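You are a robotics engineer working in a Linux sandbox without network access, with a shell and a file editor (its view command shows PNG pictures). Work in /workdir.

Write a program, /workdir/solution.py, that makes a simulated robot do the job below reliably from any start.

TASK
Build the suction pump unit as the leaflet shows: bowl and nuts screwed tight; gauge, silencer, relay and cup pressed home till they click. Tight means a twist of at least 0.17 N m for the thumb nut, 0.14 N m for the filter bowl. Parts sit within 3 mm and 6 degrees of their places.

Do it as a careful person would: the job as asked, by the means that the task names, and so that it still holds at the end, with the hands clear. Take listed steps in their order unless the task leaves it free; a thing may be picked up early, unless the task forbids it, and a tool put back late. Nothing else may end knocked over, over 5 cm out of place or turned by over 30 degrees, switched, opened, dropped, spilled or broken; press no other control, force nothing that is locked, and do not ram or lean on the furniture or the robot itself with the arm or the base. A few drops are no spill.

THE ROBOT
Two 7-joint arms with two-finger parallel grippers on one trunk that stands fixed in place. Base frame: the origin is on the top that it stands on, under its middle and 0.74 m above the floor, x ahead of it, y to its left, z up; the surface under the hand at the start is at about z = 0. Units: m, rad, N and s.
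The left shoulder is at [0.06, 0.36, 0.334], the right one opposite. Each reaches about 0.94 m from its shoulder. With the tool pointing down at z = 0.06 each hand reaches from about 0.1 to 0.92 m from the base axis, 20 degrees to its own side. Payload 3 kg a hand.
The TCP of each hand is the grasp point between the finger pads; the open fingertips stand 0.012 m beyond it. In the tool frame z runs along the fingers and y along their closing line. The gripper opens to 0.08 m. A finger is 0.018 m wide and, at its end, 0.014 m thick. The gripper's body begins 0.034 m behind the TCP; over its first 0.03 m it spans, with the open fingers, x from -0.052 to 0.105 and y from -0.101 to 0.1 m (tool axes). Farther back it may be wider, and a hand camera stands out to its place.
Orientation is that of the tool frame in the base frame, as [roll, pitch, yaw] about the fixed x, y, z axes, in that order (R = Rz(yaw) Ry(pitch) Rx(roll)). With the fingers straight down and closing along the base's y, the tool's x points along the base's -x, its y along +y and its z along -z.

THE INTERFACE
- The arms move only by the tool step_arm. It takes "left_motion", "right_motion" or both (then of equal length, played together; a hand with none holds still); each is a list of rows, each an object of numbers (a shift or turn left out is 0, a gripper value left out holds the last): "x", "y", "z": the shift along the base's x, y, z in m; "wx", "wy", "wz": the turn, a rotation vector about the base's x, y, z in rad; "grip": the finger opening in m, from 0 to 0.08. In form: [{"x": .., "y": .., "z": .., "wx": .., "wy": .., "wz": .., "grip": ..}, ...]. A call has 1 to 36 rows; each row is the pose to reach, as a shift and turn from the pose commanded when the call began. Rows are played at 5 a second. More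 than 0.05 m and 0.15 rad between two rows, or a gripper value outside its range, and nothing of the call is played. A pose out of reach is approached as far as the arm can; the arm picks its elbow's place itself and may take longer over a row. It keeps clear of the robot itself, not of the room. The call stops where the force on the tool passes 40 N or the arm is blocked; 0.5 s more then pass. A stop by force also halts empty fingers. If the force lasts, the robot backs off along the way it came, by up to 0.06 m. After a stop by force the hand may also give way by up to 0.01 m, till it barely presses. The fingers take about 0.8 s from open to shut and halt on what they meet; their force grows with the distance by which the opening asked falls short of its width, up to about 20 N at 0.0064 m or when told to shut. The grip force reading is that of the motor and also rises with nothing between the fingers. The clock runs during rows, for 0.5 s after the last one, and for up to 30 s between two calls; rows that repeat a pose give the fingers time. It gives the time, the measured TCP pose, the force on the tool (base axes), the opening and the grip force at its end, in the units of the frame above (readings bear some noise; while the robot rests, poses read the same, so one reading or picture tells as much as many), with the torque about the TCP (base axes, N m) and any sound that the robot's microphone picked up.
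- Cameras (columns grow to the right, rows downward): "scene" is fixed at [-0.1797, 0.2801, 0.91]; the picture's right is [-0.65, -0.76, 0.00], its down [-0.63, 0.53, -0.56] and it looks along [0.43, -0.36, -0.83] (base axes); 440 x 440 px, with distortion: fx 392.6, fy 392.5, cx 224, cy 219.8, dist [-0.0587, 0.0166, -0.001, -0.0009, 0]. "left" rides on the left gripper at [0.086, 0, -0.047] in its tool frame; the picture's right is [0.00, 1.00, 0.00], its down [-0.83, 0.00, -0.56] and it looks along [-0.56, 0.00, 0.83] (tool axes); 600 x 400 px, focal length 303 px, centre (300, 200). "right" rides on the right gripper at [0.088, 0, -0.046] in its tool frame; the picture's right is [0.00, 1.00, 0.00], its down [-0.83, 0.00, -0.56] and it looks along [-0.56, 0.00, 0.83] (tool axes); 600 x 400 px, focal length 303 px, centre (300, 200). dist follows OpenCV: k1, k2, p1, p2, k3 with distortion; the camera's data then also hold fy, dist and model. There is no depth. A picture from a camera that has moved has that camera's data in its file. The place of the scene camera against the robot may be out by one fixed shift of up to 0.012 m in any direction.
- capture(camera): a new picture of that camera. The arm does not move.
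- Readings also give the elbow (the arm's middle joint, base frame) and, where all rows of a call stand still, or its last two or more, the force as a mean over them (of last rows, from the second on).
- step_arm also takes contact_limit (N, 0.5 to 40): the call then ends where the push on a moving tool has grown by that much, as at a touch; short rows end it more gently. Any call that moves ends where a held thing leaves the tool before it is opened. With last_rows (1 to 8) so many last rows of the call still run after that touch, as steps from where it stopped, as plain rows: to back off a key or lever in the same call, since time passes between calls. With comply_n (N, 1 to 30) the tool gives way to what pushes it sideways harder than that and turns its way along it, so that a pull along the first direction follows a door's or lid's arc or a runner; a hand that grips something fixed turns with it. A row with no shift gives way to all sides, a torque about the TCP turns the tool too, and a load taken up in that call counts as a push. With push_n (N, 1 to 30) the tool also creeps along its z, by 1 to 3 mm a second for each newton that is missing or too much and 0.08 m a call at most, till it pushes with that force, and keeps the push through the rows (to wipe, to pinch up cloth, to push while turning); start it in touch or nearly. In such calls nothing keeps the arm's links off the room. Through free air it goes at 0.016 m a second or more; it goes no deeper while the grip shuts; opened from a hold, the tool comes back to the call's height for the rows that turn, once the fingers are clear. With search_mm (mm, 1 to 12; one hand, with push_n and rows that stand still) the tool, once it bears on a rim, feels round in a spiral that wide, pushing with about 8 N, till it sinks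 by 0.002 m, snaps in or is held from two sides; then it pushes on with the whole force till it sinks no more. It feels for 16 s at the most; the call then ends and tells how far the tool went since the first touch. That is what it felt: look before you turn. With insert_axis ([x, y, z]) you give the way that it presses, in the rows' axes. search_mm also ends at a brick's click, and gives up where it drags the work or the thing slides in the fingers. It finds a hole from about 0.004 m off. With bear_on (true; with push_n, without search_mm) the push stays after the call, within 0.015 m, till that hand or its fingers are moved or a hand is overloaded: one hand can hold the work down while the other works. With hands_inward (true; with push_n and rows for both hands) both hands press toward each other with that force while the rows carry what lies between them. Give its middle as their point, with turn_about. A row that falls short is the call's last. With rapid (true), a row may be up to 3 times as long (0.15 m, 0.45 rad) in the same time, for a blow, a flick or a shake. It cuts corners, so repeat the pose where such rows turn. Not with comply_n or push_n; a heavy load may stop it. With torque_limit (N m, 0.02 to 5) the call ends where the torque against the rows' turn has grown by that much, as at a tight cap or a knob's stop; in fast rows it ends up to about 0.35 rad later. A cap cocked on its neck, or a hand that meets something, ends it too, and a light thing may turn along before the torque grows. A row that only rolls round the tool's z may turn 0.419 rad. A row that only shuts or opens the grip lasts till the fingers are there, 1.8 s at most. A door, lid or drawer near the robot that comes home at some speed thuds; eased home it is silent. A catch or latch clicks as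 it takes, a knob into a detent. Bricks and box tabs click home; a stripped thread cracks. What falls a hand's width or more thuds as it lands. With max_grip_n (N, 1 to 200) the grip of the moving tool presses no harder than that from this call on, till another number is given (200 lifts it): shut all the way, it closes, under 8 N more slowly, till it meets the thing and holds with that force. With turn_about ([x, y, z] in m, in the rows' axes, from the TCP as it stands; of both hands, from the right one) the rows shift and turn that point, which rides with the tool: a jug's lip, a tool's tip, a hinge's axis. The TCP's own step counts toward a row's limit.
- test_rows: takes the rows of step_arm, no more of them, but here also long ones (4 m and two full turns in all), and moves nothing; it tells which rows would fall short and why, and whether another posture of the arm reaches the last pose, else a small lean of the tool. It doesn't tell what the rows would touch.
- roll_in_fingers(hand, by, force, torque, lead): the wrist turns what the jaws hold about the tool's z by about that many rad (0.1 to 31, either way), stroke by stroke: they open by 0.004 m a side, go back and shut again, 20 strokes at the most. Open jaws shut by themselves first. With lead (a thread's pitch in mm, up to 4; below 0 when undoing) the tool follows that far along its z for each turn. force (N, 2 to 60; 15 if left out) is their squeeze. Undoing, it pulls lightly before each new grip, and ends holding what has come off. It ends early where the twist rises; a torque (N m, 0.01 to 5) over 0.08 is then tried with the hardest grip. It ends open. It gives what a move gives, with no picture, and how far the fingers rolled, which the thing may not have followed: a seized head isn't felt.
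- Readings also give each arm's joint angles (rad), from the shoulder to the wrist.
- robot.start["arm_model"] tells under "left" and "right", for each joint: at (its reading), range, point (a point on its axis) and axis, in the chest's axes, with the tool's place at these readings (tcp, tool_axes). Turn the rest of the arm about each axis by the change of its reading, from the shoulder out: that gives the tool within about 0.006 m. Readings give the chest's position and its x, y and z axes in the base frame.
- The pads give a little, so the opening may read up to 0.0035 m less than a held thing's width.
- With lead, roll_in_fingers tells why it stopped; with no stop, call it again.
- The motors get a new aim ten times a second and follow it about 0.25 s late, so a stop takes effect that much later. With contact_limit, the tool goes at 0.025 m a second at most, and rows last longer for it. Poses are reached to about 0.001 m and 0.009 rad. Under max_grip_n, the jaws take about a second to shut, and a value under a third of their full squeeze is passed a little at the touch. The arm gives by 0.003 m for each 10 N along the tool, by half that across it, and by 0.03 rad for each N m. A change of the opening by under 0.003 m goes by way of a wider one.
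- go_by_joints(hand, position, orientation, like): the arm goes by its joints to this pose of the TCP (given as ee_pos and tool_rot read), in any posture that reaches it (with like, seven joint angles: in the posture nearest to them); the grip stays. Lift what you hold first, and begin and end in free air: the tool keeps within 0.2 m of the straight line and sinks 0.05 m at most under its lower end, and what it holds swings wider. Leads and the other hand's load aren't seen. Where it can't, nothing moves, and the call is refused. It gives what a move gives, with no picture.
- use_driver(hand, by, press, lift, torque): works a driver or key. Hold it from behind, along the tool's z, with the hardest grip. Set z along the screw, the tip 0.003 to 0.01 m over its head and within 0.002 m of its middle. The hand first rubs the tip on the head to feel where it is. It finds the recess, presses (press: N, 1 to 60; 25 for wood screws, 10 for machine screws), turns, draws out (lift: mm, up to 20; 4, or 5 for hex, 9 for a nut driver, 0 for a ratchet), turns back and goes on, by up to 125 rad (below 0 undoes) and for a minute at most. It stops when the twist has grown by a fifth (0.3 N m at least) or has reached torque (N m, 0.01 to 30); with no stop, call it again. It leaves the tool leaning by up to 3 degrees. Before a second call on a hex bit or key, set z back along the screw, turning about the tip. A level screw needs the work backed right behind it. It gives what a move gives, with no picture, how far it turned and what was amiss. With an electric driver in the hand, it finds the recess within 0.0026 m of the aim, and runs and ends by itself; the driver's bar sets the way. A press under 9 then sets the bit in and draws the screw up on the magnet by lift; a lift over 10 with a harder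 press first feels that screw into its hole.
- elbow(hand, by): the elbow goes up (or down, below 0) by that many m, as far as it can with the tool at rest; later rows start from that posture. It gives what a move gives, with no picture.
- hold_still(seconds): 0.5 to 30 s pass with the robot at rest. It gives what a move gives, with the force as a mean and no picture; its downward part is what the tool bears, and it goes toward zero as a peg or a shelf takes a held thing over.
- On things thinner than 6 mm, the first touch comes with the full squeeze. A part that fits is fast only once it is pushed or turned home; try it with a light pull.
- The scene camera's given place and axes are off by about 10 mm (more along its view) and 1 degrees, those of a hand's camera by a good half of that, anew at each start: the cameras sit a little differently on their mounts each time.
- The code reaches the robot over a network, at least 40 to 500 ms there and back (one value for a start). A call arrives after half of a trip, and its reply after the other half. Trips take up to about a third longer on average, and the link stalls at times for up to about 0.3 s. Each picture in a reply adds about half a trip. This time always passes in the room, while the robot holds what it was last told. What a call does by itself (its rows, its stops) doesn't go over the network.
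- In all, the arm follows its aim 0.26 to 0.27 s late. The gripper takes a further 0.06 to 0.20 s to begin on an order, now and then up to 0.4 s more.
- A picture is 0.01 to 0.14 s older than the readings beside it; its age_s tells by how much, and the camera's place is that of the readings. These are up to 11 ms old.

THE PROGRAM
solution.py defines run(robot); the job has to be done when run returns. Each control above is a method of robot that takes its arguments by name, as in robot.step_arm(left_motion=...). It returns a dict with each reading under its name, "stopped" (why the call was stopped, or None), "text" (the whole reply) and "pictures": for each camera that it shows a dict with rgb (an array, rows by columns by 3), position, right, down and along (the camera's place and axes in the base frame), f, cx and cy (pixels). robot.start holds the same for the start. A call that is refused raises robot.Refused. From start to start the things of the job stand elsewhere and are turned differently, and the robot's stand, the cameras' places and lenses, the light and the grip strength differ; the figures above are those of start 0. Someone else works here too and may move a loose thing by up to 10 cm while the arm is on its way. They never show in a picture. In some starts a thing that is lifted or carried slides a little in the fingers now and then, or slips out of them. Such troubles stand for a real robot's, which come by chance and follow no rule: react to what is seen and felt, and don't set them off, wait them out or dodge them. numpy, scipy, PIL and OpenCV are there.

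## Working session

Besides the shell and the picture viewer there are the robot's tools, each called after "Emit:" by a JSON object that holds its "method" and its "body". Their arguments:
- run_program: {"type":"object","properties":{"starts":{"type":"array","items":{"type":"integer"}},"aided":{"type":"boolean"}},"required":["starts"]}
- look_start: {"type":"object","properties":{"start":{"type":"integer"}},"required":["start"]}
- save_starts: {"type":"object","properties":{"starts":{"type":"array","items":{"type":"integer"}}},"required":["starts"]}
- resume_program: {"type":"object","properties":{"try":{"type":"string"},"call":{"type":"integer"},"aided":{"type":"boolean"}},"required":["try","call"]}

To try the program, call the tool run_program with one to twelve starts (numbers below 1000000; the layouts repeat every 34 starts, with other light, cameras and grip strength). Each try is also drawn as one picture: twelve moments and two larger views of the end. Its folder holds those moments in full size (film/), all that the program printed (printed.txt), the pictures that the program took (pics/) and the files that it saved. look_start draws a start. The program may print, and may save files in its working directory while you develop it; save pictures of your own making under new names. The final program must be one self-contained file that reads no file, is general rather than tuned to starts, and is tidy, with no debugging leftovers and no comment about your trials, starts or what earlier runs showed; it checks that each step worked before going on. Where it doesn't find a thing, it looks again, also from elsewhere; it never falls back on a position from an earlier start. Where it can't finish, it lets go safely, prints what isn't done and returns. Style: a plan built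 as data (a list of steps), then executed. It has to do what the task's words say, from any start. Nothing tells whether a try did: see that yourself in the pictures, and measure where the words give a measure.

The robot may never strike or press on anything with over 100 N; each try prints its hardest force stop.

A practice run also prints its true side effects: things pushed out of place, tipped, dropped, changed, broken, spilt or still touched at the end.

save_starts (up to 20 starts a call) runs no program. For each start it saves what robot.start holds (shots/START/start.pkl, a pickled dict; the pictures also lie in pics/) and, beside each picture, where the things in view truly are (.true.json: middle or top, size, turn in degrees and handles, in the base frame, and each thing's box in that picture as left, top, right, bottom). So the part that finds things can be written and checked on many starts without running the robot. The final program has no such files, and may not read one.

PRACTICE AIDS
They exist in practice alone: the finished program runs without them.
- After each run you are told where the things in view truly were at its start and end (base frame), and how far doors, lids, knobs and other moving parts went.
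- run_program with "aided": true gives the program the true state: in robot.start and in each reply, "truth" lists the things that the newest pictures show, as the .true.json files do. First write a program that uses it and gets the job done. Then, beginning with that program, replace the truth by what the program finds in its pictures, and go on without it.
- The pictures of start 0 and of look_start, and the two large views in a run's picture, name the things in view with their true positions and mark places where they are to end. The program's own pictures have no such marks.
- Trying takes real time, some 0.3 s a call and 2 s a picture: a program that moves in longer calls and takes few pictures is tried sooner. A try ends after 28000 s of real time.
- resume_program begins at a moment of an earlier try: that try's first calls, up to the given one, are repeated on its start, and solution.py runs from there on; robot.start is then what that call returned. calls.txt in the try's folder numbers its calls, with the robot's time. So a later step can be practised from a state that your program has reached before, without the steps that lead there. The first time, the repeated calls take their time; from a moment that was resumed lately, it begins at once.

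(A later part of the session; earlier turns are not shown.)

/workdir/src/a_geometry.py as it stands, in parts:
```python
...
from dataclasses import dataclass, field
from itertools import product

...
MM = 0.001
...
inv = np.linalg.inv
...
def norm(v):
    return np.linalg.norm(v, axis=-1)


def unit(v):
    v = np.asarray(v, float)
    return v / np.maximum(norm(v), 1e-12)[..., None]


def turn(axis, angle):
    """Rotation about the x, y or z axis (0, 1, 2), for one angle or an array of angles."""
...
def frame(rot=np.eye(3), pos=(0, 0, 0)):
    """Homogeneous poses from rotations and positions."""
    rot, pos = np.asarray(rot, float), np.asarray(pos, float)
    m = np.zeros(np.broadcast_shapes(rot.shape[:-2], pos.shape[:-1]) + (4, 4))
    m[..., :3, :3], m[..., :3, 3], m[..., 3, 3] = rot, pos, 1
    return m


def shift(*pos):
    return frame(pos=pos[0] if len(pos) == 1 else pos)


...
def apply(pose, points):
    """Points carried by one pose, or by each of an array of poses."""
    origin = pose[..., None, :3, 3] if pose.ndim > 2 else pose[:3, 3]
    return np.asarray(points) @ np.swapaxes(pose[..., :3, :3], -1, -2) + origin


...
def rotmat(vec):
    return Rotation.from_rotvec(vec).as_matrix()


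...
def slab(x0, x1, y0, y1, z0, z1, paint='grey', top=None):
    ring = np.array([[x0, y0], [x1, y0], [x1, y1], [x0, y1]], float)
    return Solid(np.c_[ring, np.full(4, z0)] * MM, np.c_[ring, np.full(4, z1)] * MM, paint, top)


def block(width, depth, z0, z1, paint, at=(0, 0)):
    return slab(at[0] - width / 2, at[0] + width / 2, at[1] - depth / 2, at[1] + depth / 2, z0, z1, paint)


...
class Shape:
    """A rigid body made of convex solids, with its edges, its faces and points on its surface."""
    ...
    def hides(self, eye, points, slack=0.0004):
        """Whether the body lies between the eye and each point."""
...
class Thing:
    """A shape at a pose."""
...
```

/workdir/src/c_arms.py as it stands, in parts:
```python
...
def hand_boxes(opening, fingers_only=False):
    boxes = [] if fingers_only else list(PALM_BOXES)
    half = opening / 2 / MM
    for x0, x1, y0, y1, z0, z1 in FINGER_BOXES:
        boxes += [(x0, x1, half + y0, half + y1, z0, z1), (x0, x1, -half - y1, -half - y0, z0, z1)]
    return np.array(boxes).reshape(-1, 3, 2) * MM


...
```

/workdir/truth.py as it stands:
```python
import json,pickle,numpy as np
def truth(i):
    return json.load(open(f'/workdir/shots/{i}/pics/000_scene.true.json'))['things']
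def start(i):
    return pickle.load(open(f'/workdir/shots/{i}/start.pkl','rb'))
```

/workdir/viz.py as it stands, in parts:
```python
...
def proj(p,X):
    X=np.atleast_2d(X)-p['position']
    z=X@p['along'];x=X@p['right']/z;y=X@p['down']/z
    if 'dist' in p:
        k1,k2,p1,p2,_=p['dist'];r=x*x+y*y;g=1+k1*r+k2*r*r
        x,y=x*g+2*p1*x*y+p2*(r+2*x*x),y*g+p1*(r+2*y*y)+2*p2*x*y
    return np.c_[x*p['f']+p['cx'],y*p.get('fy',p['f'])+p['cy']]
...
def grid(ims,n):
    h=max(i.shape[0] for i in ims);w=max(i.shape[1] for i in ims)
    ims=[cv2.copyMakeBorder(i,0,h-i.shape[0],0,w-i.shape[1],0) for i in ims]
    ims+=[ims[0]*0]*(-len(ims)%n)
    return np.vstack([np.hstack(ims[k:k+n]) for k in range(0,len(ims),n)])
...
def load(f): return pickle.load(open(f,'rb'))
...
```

View /workdir/pics/a.png

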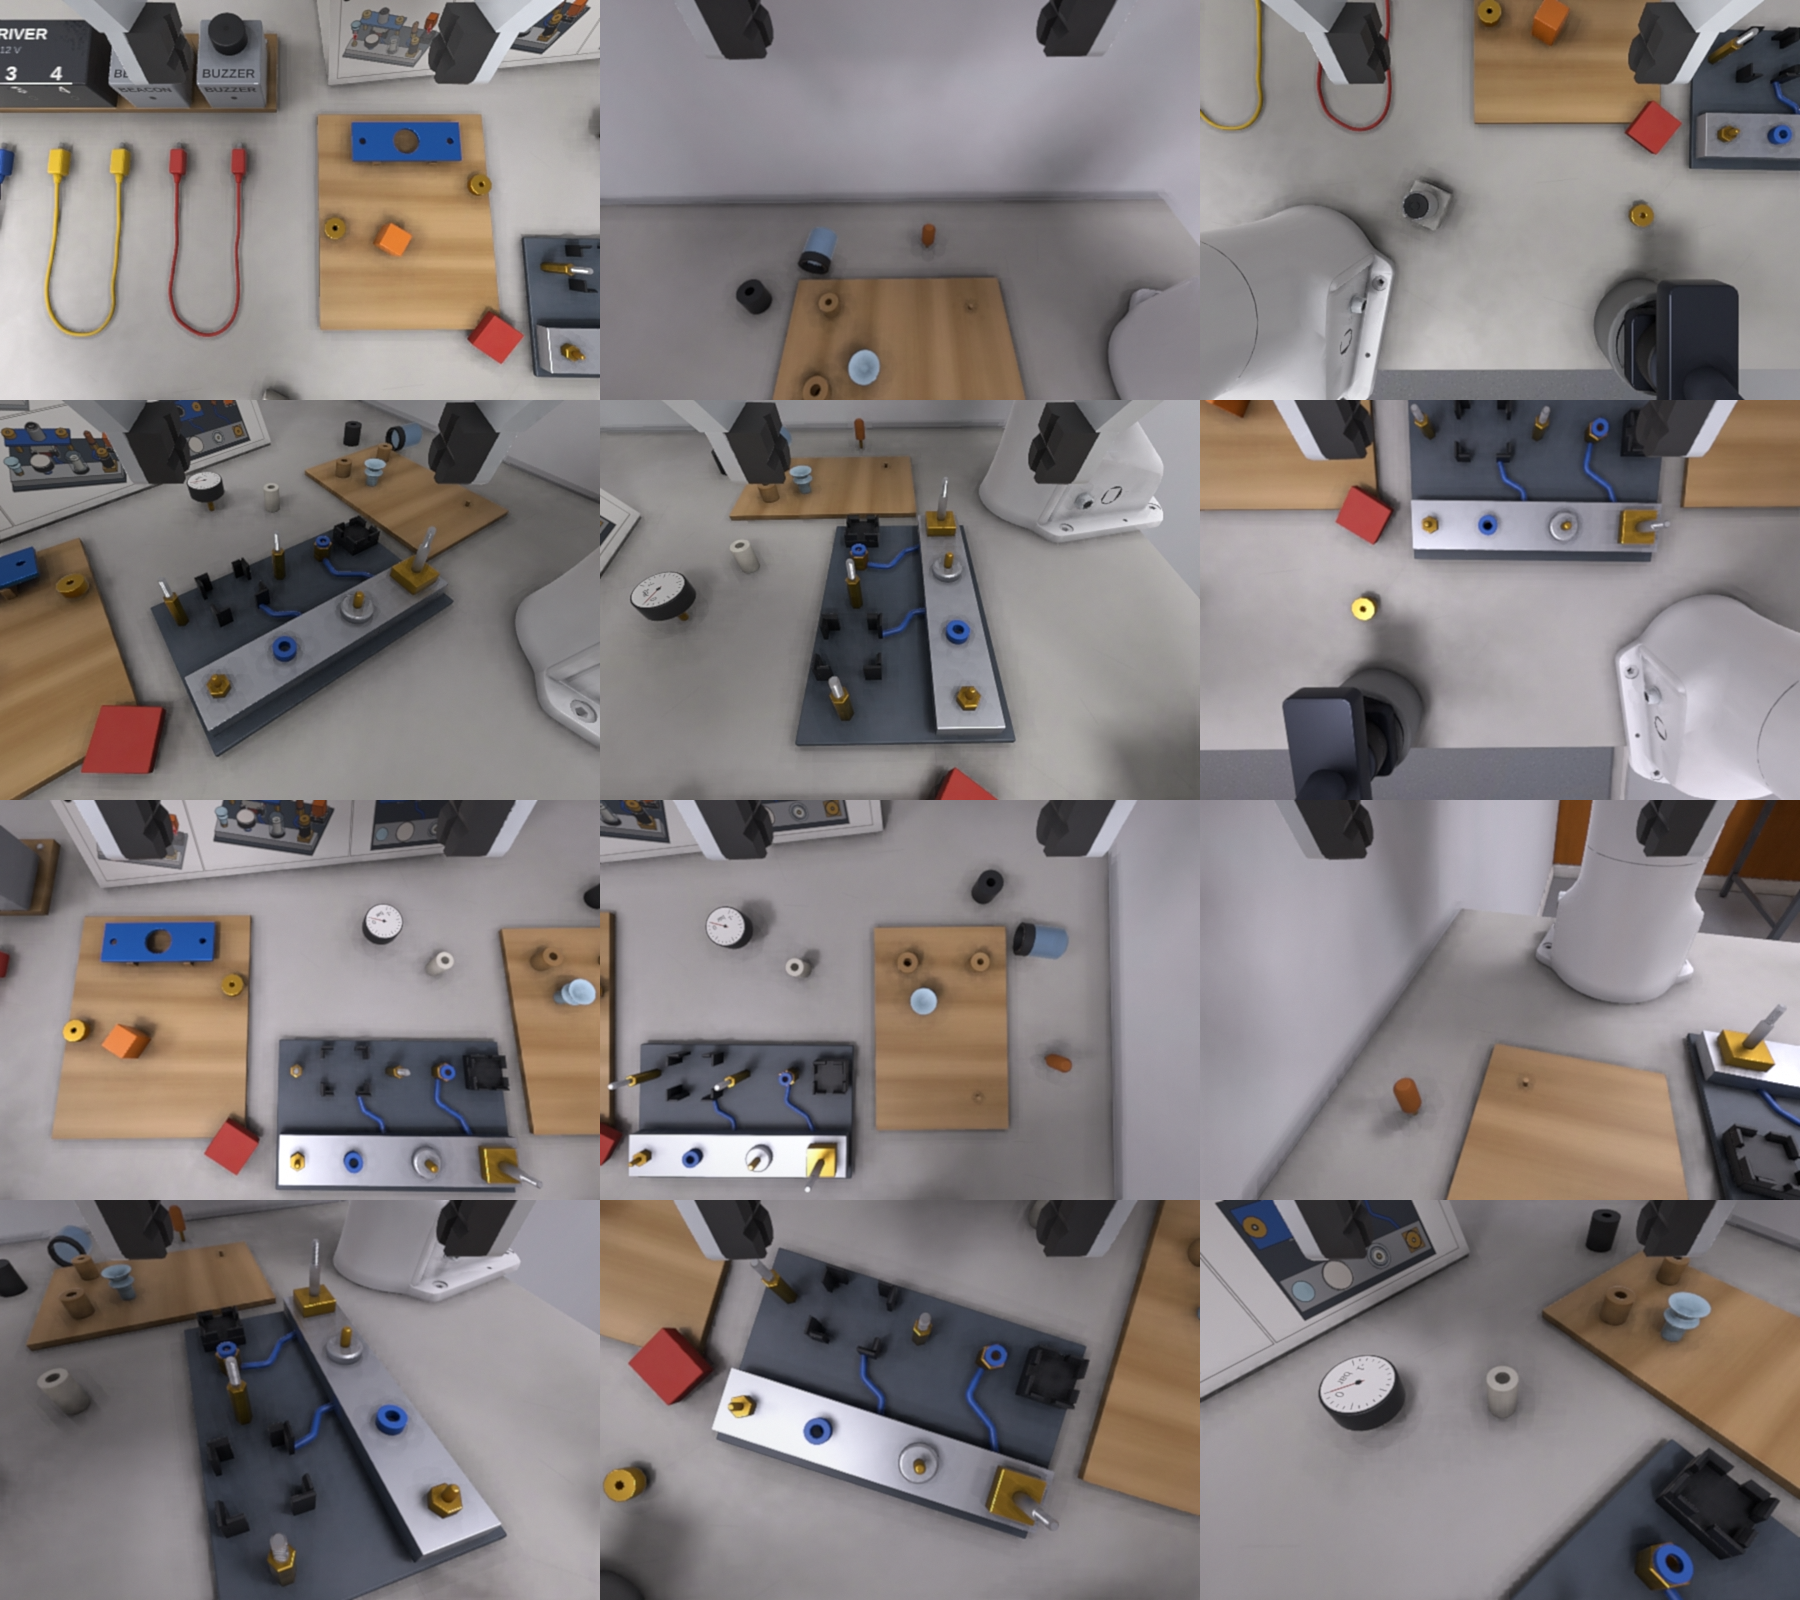

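```bash
cd /workdir; cat > src/d1_edges.py <<'E'
# ---------------------------------------------------------------- pictures and edges

MOUNT = frame(np.array([[0, 1, 0], [-0.8266, 0, -0.563], [-0.563, 0, 0.8266]]).T, (0.087, 0, -0.0465))


def sample(image, uv):
    """Bilinear samples of an image at points of any array shape."""
    flat = (uv.reshape(-1, 2) - 0.5).astype(np.float32)
    padded = np.vstack([flat, np.zeros((-len(flat) % 512 or 512, 2), np.float32)]).reshape(-1, 512, 2)
    values = cv2.remap(image, padded, None, cv2.INTER_LINEAR, borderMode=cv2.BORDER_REPLICATE)
    return values.reshape((-1,) + image.shape[2:])[:len(flat)].reshape(uv.shape[:-1] + image.shape[2:])


class View:
    """One picture of a hand camera. The camera's true place is its given one times its correction."""

    def __init__(self, picture, hand, corrections, opening=0.08):
        self.hand, self.corrections, self.opening = hand, corrections, opening
        self.rgb = np.asarray(picture['rgb'], np.uint8)
        axes = np.array([picture['right'], picture['down'], picture['along']], float).T
        self.given = frame(Rotation.from_matrix(axes).as_matrix(), picture['position'])
        self.focal, self.centre = picture['f'], np.array([picture['cx'], picture['cy']])
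        self.size = np.array(self.rgb.shape[1::-1])
        self.image = cv2.GaussianBlur(self.rgb.astype(np.float32), (0, 0), 0.6)

    @property
    def pose(self):
        return self.given @ self.corrections[self.hand]

    @property
    def eye(self):
        return self.pose[:3, 3]

    def project(self, points):
        local = (points - self.eye) @ self.pose[:3, :3]
        return local[..., :2] / np.maximum(local[..., 2:], 1e-4) * self.focal + self.centre

    def rays(self, uv):
        flat = (np.asarray(uv, float) - self.centre) / self.focal
        return unit(np.concatenate([flat, np.ones(flat.shape[:-1] + (1,))], -1)) @ self.pose[:3, :3].T

    def on_level(self, uv, z):
        rays = self.rays(uv)
        return self.eye + rays * ((z - self.eye[2]) / np.minimum(rays[..., 2:], -1e-3))

    def shows(self, points, occluders=(), border=3):
        """Whether each point is in the picture and hidden neither by the fingers nor by the occluders."""
        uv = self.project(points)
        seen = ((uv > border) & (uv < self.size - border)).all(-1)
        fingers = Thing('fingers', finger_shape(round(self.opening, 3)), self.given @ inv(MOUNT))
        for thing in (fingers, *occluders):
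            index = np.flatnonzero(seen)
            back = inv(thing.pose)
            seen[index] = ~thing.shape.hides(apply(back, self.eye), apply(back, points[index]))
        return seen


@cache
def finger_shape(opening):
    boxes = hand_boxes(opening, fingers_only=True) / MM + [-1.5, 1.5]
    return Shape(*[slab(*box.ravel()) for box in boxes], spacing=1)


def outline(view, thing, occluders=(), pitch=3.0):
    """Points on the edges of a thing that the view shows, with the edges' directions, in the thing's frame."""
    shape = thing.shape
    eye = apply(inv(thing.pose), view.eye)
    sight = unit(eye - shape.tail)
    a, b = (shape.face_a * sight).sum(1) > 0, (shape.face_b * sight).sum(1) > 0
    index = np.flatnonzero(np.where(shape.smooth, a != b, a | b))
    tail, head = shape.tail[index], shape.head[index]
    length = norm(view.project(apply(thing.pose, head)) - view.project(apply(thing.pose, tail)))
    ends = np.cumsum(np.minimum(length, 400))
    marks = np.arange(pitch / 2, ends[-1], pitch)
    which = np.searchsorted(ends, marks)
    t = (ends[which] - marks) / np.minimum(length[which], 400)
    points = tail[which] + t[:, None] * (head - tail)[which]
    seen = view.shows(apply(thing.pose, points), (thing, *occluders))
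    return points[seen], unit(head - tail)[which][seen], index[which][seen]


def across(view, points, directions):
    """Pixel places of edge points, the edges' normals there, and the normal shift in pixels per metre of motion."""
    rot = view.pose[:3, :3]
    local, along = (points - view.eye) @ rot, directions @ rot
    flat = local[..., :2] / local[..., 2:]
    tangent = unit(along[..., :2] - flat * along[..., 2:])
    normal = np.stack([-tangent[..., 1], tangent[..., 0]], -1)
    slope = np.concatenate([normal, -(normal * flat).sum(-1, keepdims=True)], -1) * view.focal / local[..., 2:]
    return flat * view.focal + view.centre, normal, slope @ rot.T


def contrast(a, b):
    """How clearly two colours differ, from 0 to 1."""
    step = norm(a - b) / (12 + np.minimum(norm(a), norm(b)) * 0.06)
    return step ** 2 / (1 + step ** 2)


def find_edges(view, uv, normal, reach):
    """For each point the offset along its normal to the likeliest edge, and that edge's weight."""
    count = int(2 * reach) + 3
    offsets = np.arange(-count, count + 1) * 0.5
    line = sample(view.image, uv[:, None] + offsets[:, None] * normal[:, None])
    rise, offsets = norm(line[:, 2:] - line[:, :-2]), offsets[2:-2]
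    before, peak, after = rise[:, :-2], rise[:, 1:-1], rise[:, 2:]
    weight = contrast(line[:, 4:], line[:, :-4]) * ((peak >= before) & (peak > after))
    best = (weight * (1 + 0.15 * np.log1p(peak)) * np.exp(-(offsets / reach) ** 2)).argmax(1)
    pick = np.arange(len(uv)), best
    nudge = (before[pick] - after[pick]) / np.minimum(before[pick] - 2 * peak[pick] + after[pick], -1e-6) / 4
    return offsets[best] + np.clip(nudge, -0.25, 0.25), weight[pick]


def edge_equations(view, thing, model, reach):
    """Edge points, their pixel slopes, the misses in pixels and robust weights for one thing in one view."""
    points = apply(thing.pose, model[0])
    uv, normal, slope = across(view, points, model[1] @ thing.pose[:3, :3].T)
    miss, weight = find_edges(view, uv, normal, reach)
    return points, slope, miss, weight / (1 + (miss / (0.4 * reach)) ** 2)


def nudged(pose, twist, pivot):
    """A pose shifted by twist[:3] and turned by twist[3:] about a pivot."""
    return frame(rotmat(twist[3:]), pivot + twist[:3]) @ shift(-pivot) @ pose


E
sed -i 's/^from itertools import product/from functools import cache\nfrom itertools import product/' src/a_geometry.py
cat > dev.py <<'E'
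import numpy as np,cv2,glob,json,os,pickle,sys,time
np.set_printoptions(precision=3,suppress=True,linewidth=200)
for f in sorted(glob.glob('/workdir/src/[a-w]*_*.py')): exec(compile(open(f).read(),f,'exec'))
from viz import runpics,load,grid
import truth as TR
def draw(view,things,S=2,occ=True,crop=None,gain=1.3,col=(0,255,0),flip=True):
    im=cv2.resize(cv2.convertScaleAbs(view.rgb[...,::-1],alpha=gain),None,fx=S,fy=S,interpolation=cv2.INTER_CUBIC)
    for t in things:
        p=outline(view,t,[o for o in things if o is not t] if occ else (),pitch=4/S)[0]
        for u,v in np.floor(view.project(apply(t.pose,p))*S).astype(int): im[v,u]=col
    if crop is not None:
        u,v=np.clip((view.project(crop[0])*S).astype(int),0,view.size*S);r=int(crop[1])
        im=cv2.copyMakeBorder(im,r,r,r,r,0)[v:v+2*r,u:u+2*r]
    return im[::-1,::-1].copy() if flip else im
def dimfit(build,par,items,reaches,free,pose_dofs=6,cam=True,verbose=True,prior=2.0,viewnoise=False):
    """items: list of (pose holder Thing, [views], pose dof mask). par: dict of mm values. Bundle with numeric shape jacobians."""
    keys=list(free);p0=dict(par)
    cams=[]
    for t,vs,_ in items:
        for v in vs:
            if not any(c[0] is v.corrections and c[1]==v.hand for c in cams): cams.append((v.corrections,v.hand))
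    for reach in reaches:
        sh=Shape(*build(par),spacing=1);dsh=[]
        for k in keys:
            s=Shape(*build({**par,k:par[k]+0.01}),spacing=1)
            if len(s.tail)!=len(sh.tail): s=Shape(*build({**par,k:par[k]-0.01}),spacing=1);dsh.append(((sh.tail-s.tail)/.01,(sh.head-s.head)/.01))
            else: dsh.append(((s.tail-sh.tail)/.01,(s.head-sh.head)/.01))
        N=len(keys)+6*len(items)+6*len(cams);H=np.zeros((N,N));g=np.zeros(N);E=[]
        for i,(t,vs,mask) in enumerate(items):
            t.shape=sh
            for v in vs:
                m=outline(v,t,pitch=2)
                if len(m[0])<10: continue
                X,sl,miss,w=edge_equations(v,t,m,reach)
                J=np.zeros((len(X),N));f=(norm(m[0]-sh.tail[m[2]])/norm(sh.head-sh.tail)[m[2]])[:,None]
                for j,(a,b) in enumerate(dsh): J[:,j]=(((a[m[2]]*(1-f)+b[m[2]]*f)@t.pose[:3,:3].T)*sl).sum(1)
                o=len(keys)+6*i;J[:,o:o+6]=np.c_[sl,np.cross(X-t.centre,sl)]*mask
                if cam:
                    o=len(keys)+6*len(items)+6*[c[0] is v.corrections and c[1]==v.hand for c in cams].index(True);R=v.pose[:3,:3]
                    J[:,o:o+6]=-np.c_[sl@R,np.cross(X-v.eye,sl)@R]
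                H+=J.T@(J*w[:,None]);g+=J.T@(w*miss);E.append(np.sqrt((w*miss**2).sum()/w.sum()))
        d=np.r_[np.full(len(keys),1/prior**2),np.tile([1e3]*3+[1]*3,len(items)),np.tile([1e4]*3+[1e4]*3,len(cams))]
        x=np.linalg.solve(H+np.diag(d),g)
        for j,k in enumerate(keys): par[k]+=x[j]
        for i,(t,_,_) in enumerate(items): t.pose=nudged(t.pose,x[len(keys)+6*i:][:6],t.centre)
        for i,(c,h) in enumerate(cams):
            y=x[len(keys)+6*len(items)+6*i:][:6];c[h]=c[h]@frame(rotmat(y[3:]),y[:3])
    if verbose: print('rms',np.round(np.mean(E),2),{k:round(float(par[k]),2) for k in keys})
    return par
E
cat > t1.py <<'E'
from dev import *
C={'left':frame(),'right':frame()}
V=[View(load(f'runs/005_start0/ch_{i:02d}.pkl')['pic'],'right',C) for i in (0,1,2,3,4,9,10)]
def build(p):
    return [block(240,150,0,p['t'],'slate'),slab(-p['mx'],p['mx'],p['my0'],p['my1'],p['t'],p['mz'],'steel')]
par=dict(t=8,mx=115,my0=-65,my1=-25,mz=24)
t=Thing('c',Shape(*build(par)),frame(turn(2,np.radians(-86)),(.261,-.126,0)))
mask=np.array([1,1,0,0,0,1])
dimfit(build,par,[(t,V,mask)],[20,15,15,10,10,6],[])
dimfit(build,par,[(t,V,mask)],[8,6,4,4,3,2,2],par)
print(t.pose,C['right'])
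pickle.dump((C,t.pose),open('c0.pkl','wb'))
cv2.imwrite('pics/a.png',grid([draw(v,[t],1.5) for v in V[:4]],2))
E
python t1.py
```

```text
rms 2.43 {}
rms 0.83 {'t': 16.68, 'mx': 114.47, 'my0': -66.46, 'my1': -24.49, 'mz': 35.5}
[[ 0.16   0.987  0.     0.265]
 [-0.987  0.16   0.    -0.128]
 [ 0.     0.     1.     0.   ]
 [ 0.     0.     0.     1.   ]] [[ 0.995  0.099  0.027 -0.007]
 [-0.1    0.994  0.046 -0.001]
 [-0.022 -0.048  0.999 -0.01 ]
 [ 0.     0.     0.     1.   ]]
```

View /workdir/pics/a.png

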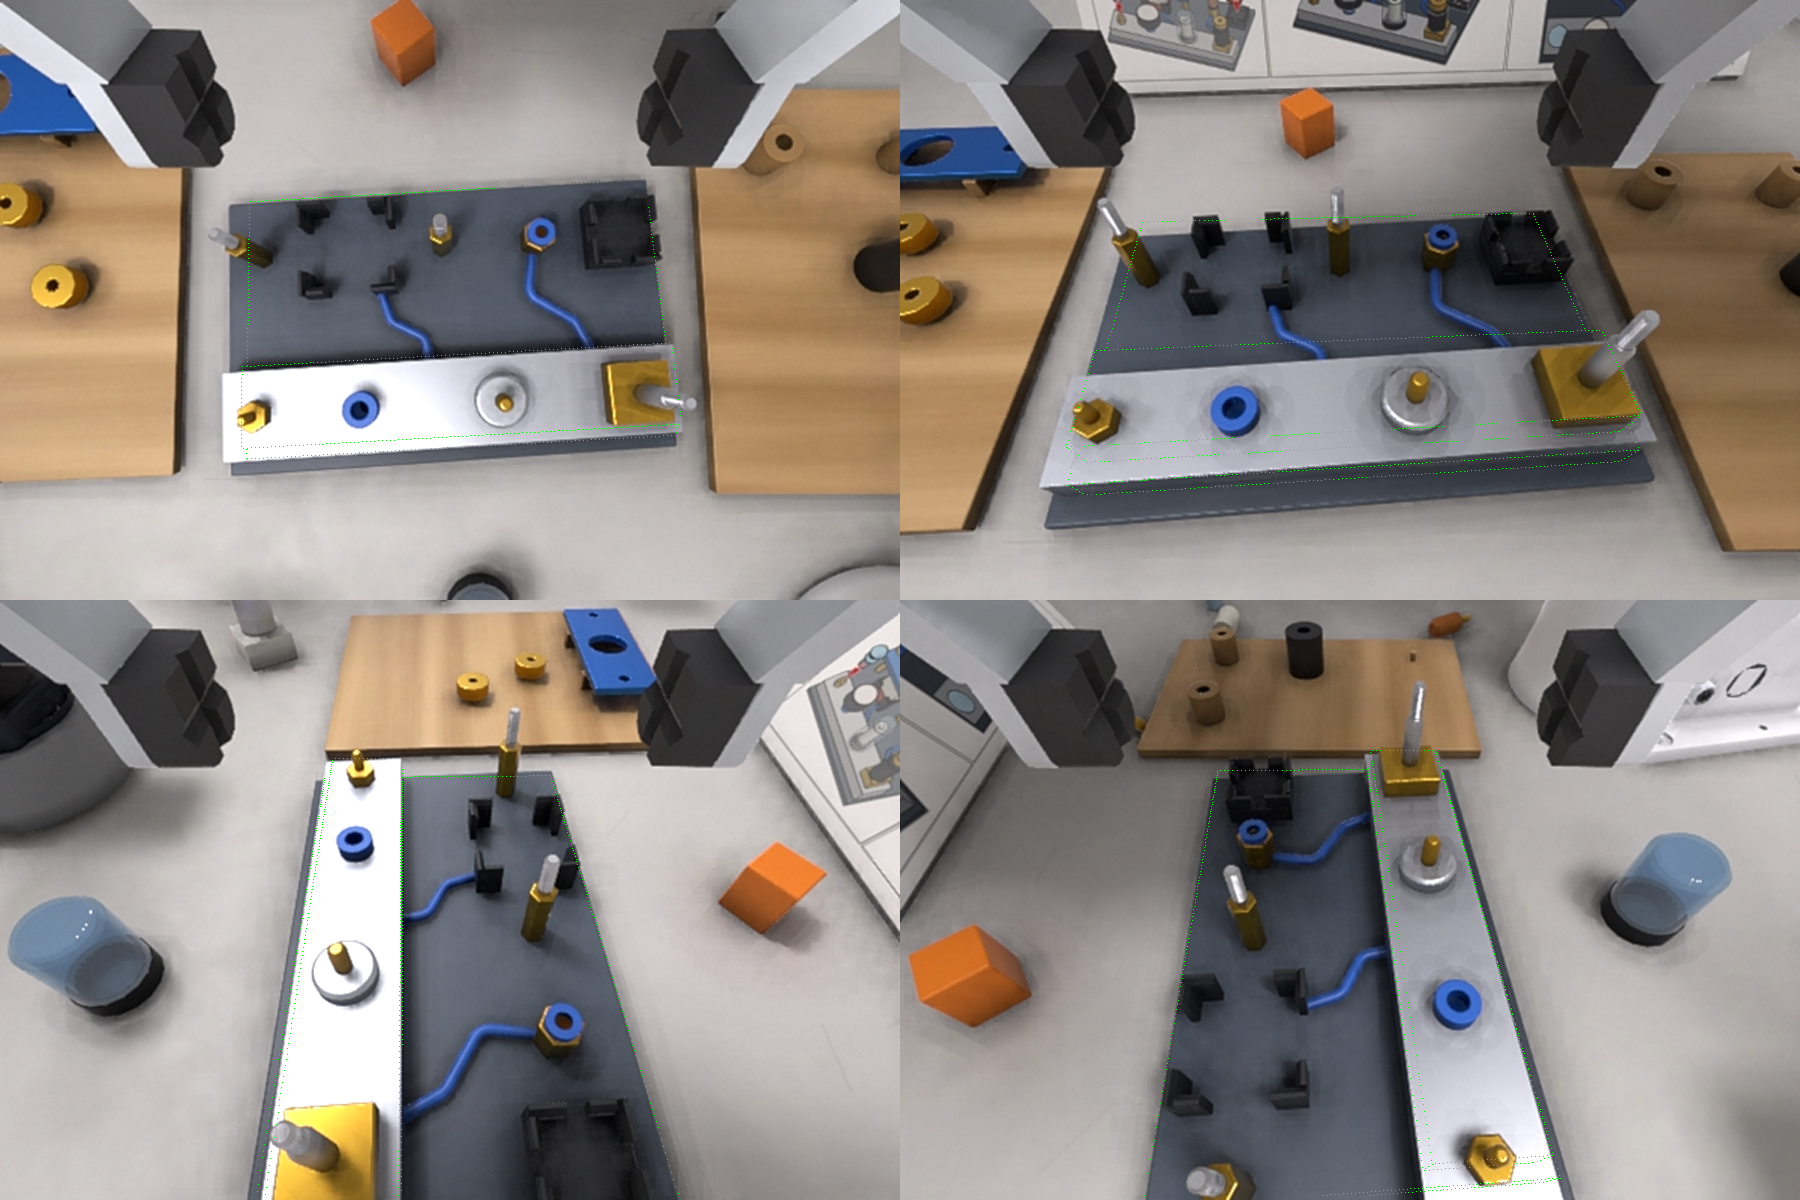

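```bash
cd /workdir; cat > t1.py <<'E'
from dev import *
from scipy.optimize import least_squares
C={'left':frame(),'right':frame()}
V=[View(load(f'runs/005_start0/ch_{i:02d}.pkl')['pic'],'right',C) for i in (0,1,2,3,4,9,10)]
O=[dict(bl=(229,205),br=(646,181),fr=(675,445),fl=(231,475),mbl=(222,374),mbr=(672,345),mfr=(682,431),mfl=(223,462),g=(360,410),s=(540,233),sl=(215,234),sr=(440,219),v=(691,403),f=(505,405),b=(242,417)),
dict(bl=(1120,238),br=(1534,213),fr=(1653,478),fl=(1046,526),mbl=(1071,378),mfr=(1656,440),mfl=(1040,487),g=(1235,408),s=(1442,236),sl=(1106,204),sr=(1338,192),v=(1649,319),f=(1418,381),b=(1082,408)),
dict(bl=(551,772),fl=(316,781),mbl=(402,759),mfl=(326,760),g=(355,839),s=(563,1021),sl=(514,712),sr=(553,862),v=(285,1135),f=(336,950),b=(357,754)),
dict(br=(1217,771),fr=(1449,770),mbr=(1366,754),g=(1458,1002),s=(1253,831),sr=(1231,872),sl=(1200,1182),v=(1421,686),f=(1431,843),b=(1498,1157))]
K=['mbl','mbr','mfr','mfl','g','s','sl','sr','v','f','b']
def un(x):
    C['right']=frame(rotmat(x[3:6]),x[:3]);T=frame(turn(2,x[8]),(x[6],x[7],0))
    P={k:x[10+3*i:13+3*i] for i,k in enumerate(K)}
    P.update(bl=(-.12,.075,x[9]),br=(.12,.075,x[9]),fr=(.12,-.075,x[9]),fl=(-.12,-.075,x[9]));return T,P
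def res(x):
    T,P=un(x);r=[]
    for v,o in zip(V,O):
        for k,(a,b) in o.items(): r+=list(v.project(apply(T,np.array(P[k])))-[600-(a%900+.5)/1.5,400-(b%600+.5)/1.5])
    return np.array(r)
x=np.r_[np.zeros(6),.261,-.126,-1.5,.008,np.tile([0,0,.03],len(K))]
s=least_squares(res,x,loss='soft_l1');T,P=un(s.x)
print(s.x[:10],np.degrees(s.x[8]),res(s.x).std());print({k:(np.array(v)*1e3).round(1).tolist() for k,v in P.items()})
pickle.dump((C,T),open('c0.pkl','wb'))
E
python t1.py
```

```text
[-0.003  0.01   0.008 -0.011  0.002 -0.006  0.262 -0.125 -1.497  0.009] -85.7541580350469 0.910110318696363
{'mbl': [-118.0, -20.0, 23.5], 'mbr': [116.2, -20.5, 26.2], 'mfr': [116.9, -64.2, 25.5], 'mfl': [-116.4, -64.5, 25.7], 'g': [-45.4, -42.2, 32.6], 's': [52.3, 42.5, 30.8], 'sl': [-101.2, 42.7, 62.7], 'sr': [0.3, 42.9, 63.2], 'v': [93.2, -42.2, 81.7], 'f': [24.9, -42.5, 46.7], 'b': [-99.3, -41.8, 42.0], 'bl': [-120.0, 75.0, 8.9], 'br': [120.0, 75.0, 8.9], 'fr': [120.0, -75.0, 8.9], 'fl': [-120.0, -75.0, 8.9]}
```

```bash
cd /workdir && ls -la . src runs | head -100 && wc -l src/* dev.py viz.py truth.py
```

```text
.:
total 88
drwxr-xr-x  7 agent agent  4096 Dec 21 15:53 .
drwxr-xr-x 22 root  root   4096 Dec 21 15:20 ..
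-rw-r--r--  1 agent agent   619 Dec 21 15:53 c0.pkl
-rw-r--r--  1 agent agent  3154 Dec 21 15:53 dev.py
-rw-r--r--  1 agent agent   708 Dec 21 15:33 kin0.py
-rw-r--r--  1 agent agent  1771 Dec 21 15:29 lib0.py
drwxr-xr-x  2 agent agent  4096 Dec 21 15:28 pics
drwxr-xr-x 22 agent agent  4096 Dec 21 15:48 runs
drwxr-xr-x 40 agent agent  4096 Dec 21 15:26 shots
-rw-r--r--  1 agent agent 27238 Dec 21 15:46 solution.py
drwxr-xr-x  2 agent agent  4096 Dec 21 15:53 src
drwxr-xr-x  3 agent agent  4096 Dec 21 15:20 start0
-rw-r--r--  1 agent agent  1663 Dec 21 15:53 t1.py
-rw-r--r--  1 agent agent   211 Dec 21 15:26 truth.py
-rw-r--r--  1 agent agent  2590 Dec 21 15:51 viz.py

runs:
total 88
drwxr-xr-x 22 agent agent 4096 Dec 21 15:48 .
drwxr-xr-x  7 agent agent 4096 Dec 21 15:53 ..
drwxr-xr-x  3 agent agent 4096 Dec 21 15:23 002_start1
drwxr-xr-x  4 agent agent 4096 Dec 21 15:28 004_start0
drwxr-xr-x  4 agent agent 4096 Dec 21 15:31 005_start0
drwxr-xr-x  4 agent agent 4096 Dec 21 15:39 006_start0
drwxr-xr-x  4 agent agent 4096 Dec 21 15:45 007_start0
drwxr-xr-x  4 agent agent 4096 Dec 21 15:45 007_start1
drwxr-xr-x  4 agent agent 4096 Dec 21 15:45 007_start15
drwxr-xr-x  4 agent agent 4096 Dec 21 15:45 007_start9
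drwxr-xr-x  4 agent agent 4096 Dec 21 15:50 008_start0
drwxr-xr-x  4 agent agent 4096 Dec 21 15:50 008_start1
drwxr-xr-x  4 agent agent 4096 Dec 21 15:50 008_start11
drwxr-xr-x  4 agent agent 4096 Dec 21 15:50 008_start14
drwxr-xr-x  4 agent agent 4096 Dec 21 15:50 008_start15
drwxr-xr-x  4 agent agent 4096 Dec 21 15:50 008_start21
drwxr-xr-x  4 agent agent 4096 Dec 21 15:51 008_start26
drwxr-xr-x  4 agent agent 4096 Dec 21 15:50 008_start3
drwxr-xr-x  4 agent agent 4096 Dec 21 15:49 008_start30
drwxr-xr-x  4 agent agent 4096 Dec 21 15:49 008_start5
drwxr-xr-x  4 agent agent 4096 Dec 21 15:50 008_start8
drwxr-xr-x  4 agent agent 4096 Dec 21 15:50 008_start9

src:
total 60
drwxr-xr-x 2 agent agent  4096 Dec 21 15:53 .
drwxr-xr-x 7 agent agent  4096 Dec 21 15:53 ..
-rw-r--r-- 1 agent agent  9083 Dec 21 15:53 a_geometry.py
-rw-r--r-- 1 agent agent 12292 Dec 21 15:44 c_arms.py
-rw-r--r-- 1 agent agent  5987 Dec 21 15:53 d1_edges.py
-rw-r--r-- 1 agent agent  2176 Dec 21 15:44 e_body.py
-rw-r--r-- 1 agent agent  2612 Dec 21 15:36 exp0.py
-rw-r--r-- 1 agent agent  3433 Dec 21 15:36 kin.py
-rw-r--r-- 1 agent agent  3715 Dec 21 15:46 x_survey0.py
  236 src/a_geometry.py
  230 src/c_arms.py
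  125 src/d1_edges.py
   51 src/e_body.py
   54 src/exp0.py
   73 src/kin.py
   66 src/x_survey0.py
   49 dev.py
   51 viz.py
    5 truth.py
  940 total
```

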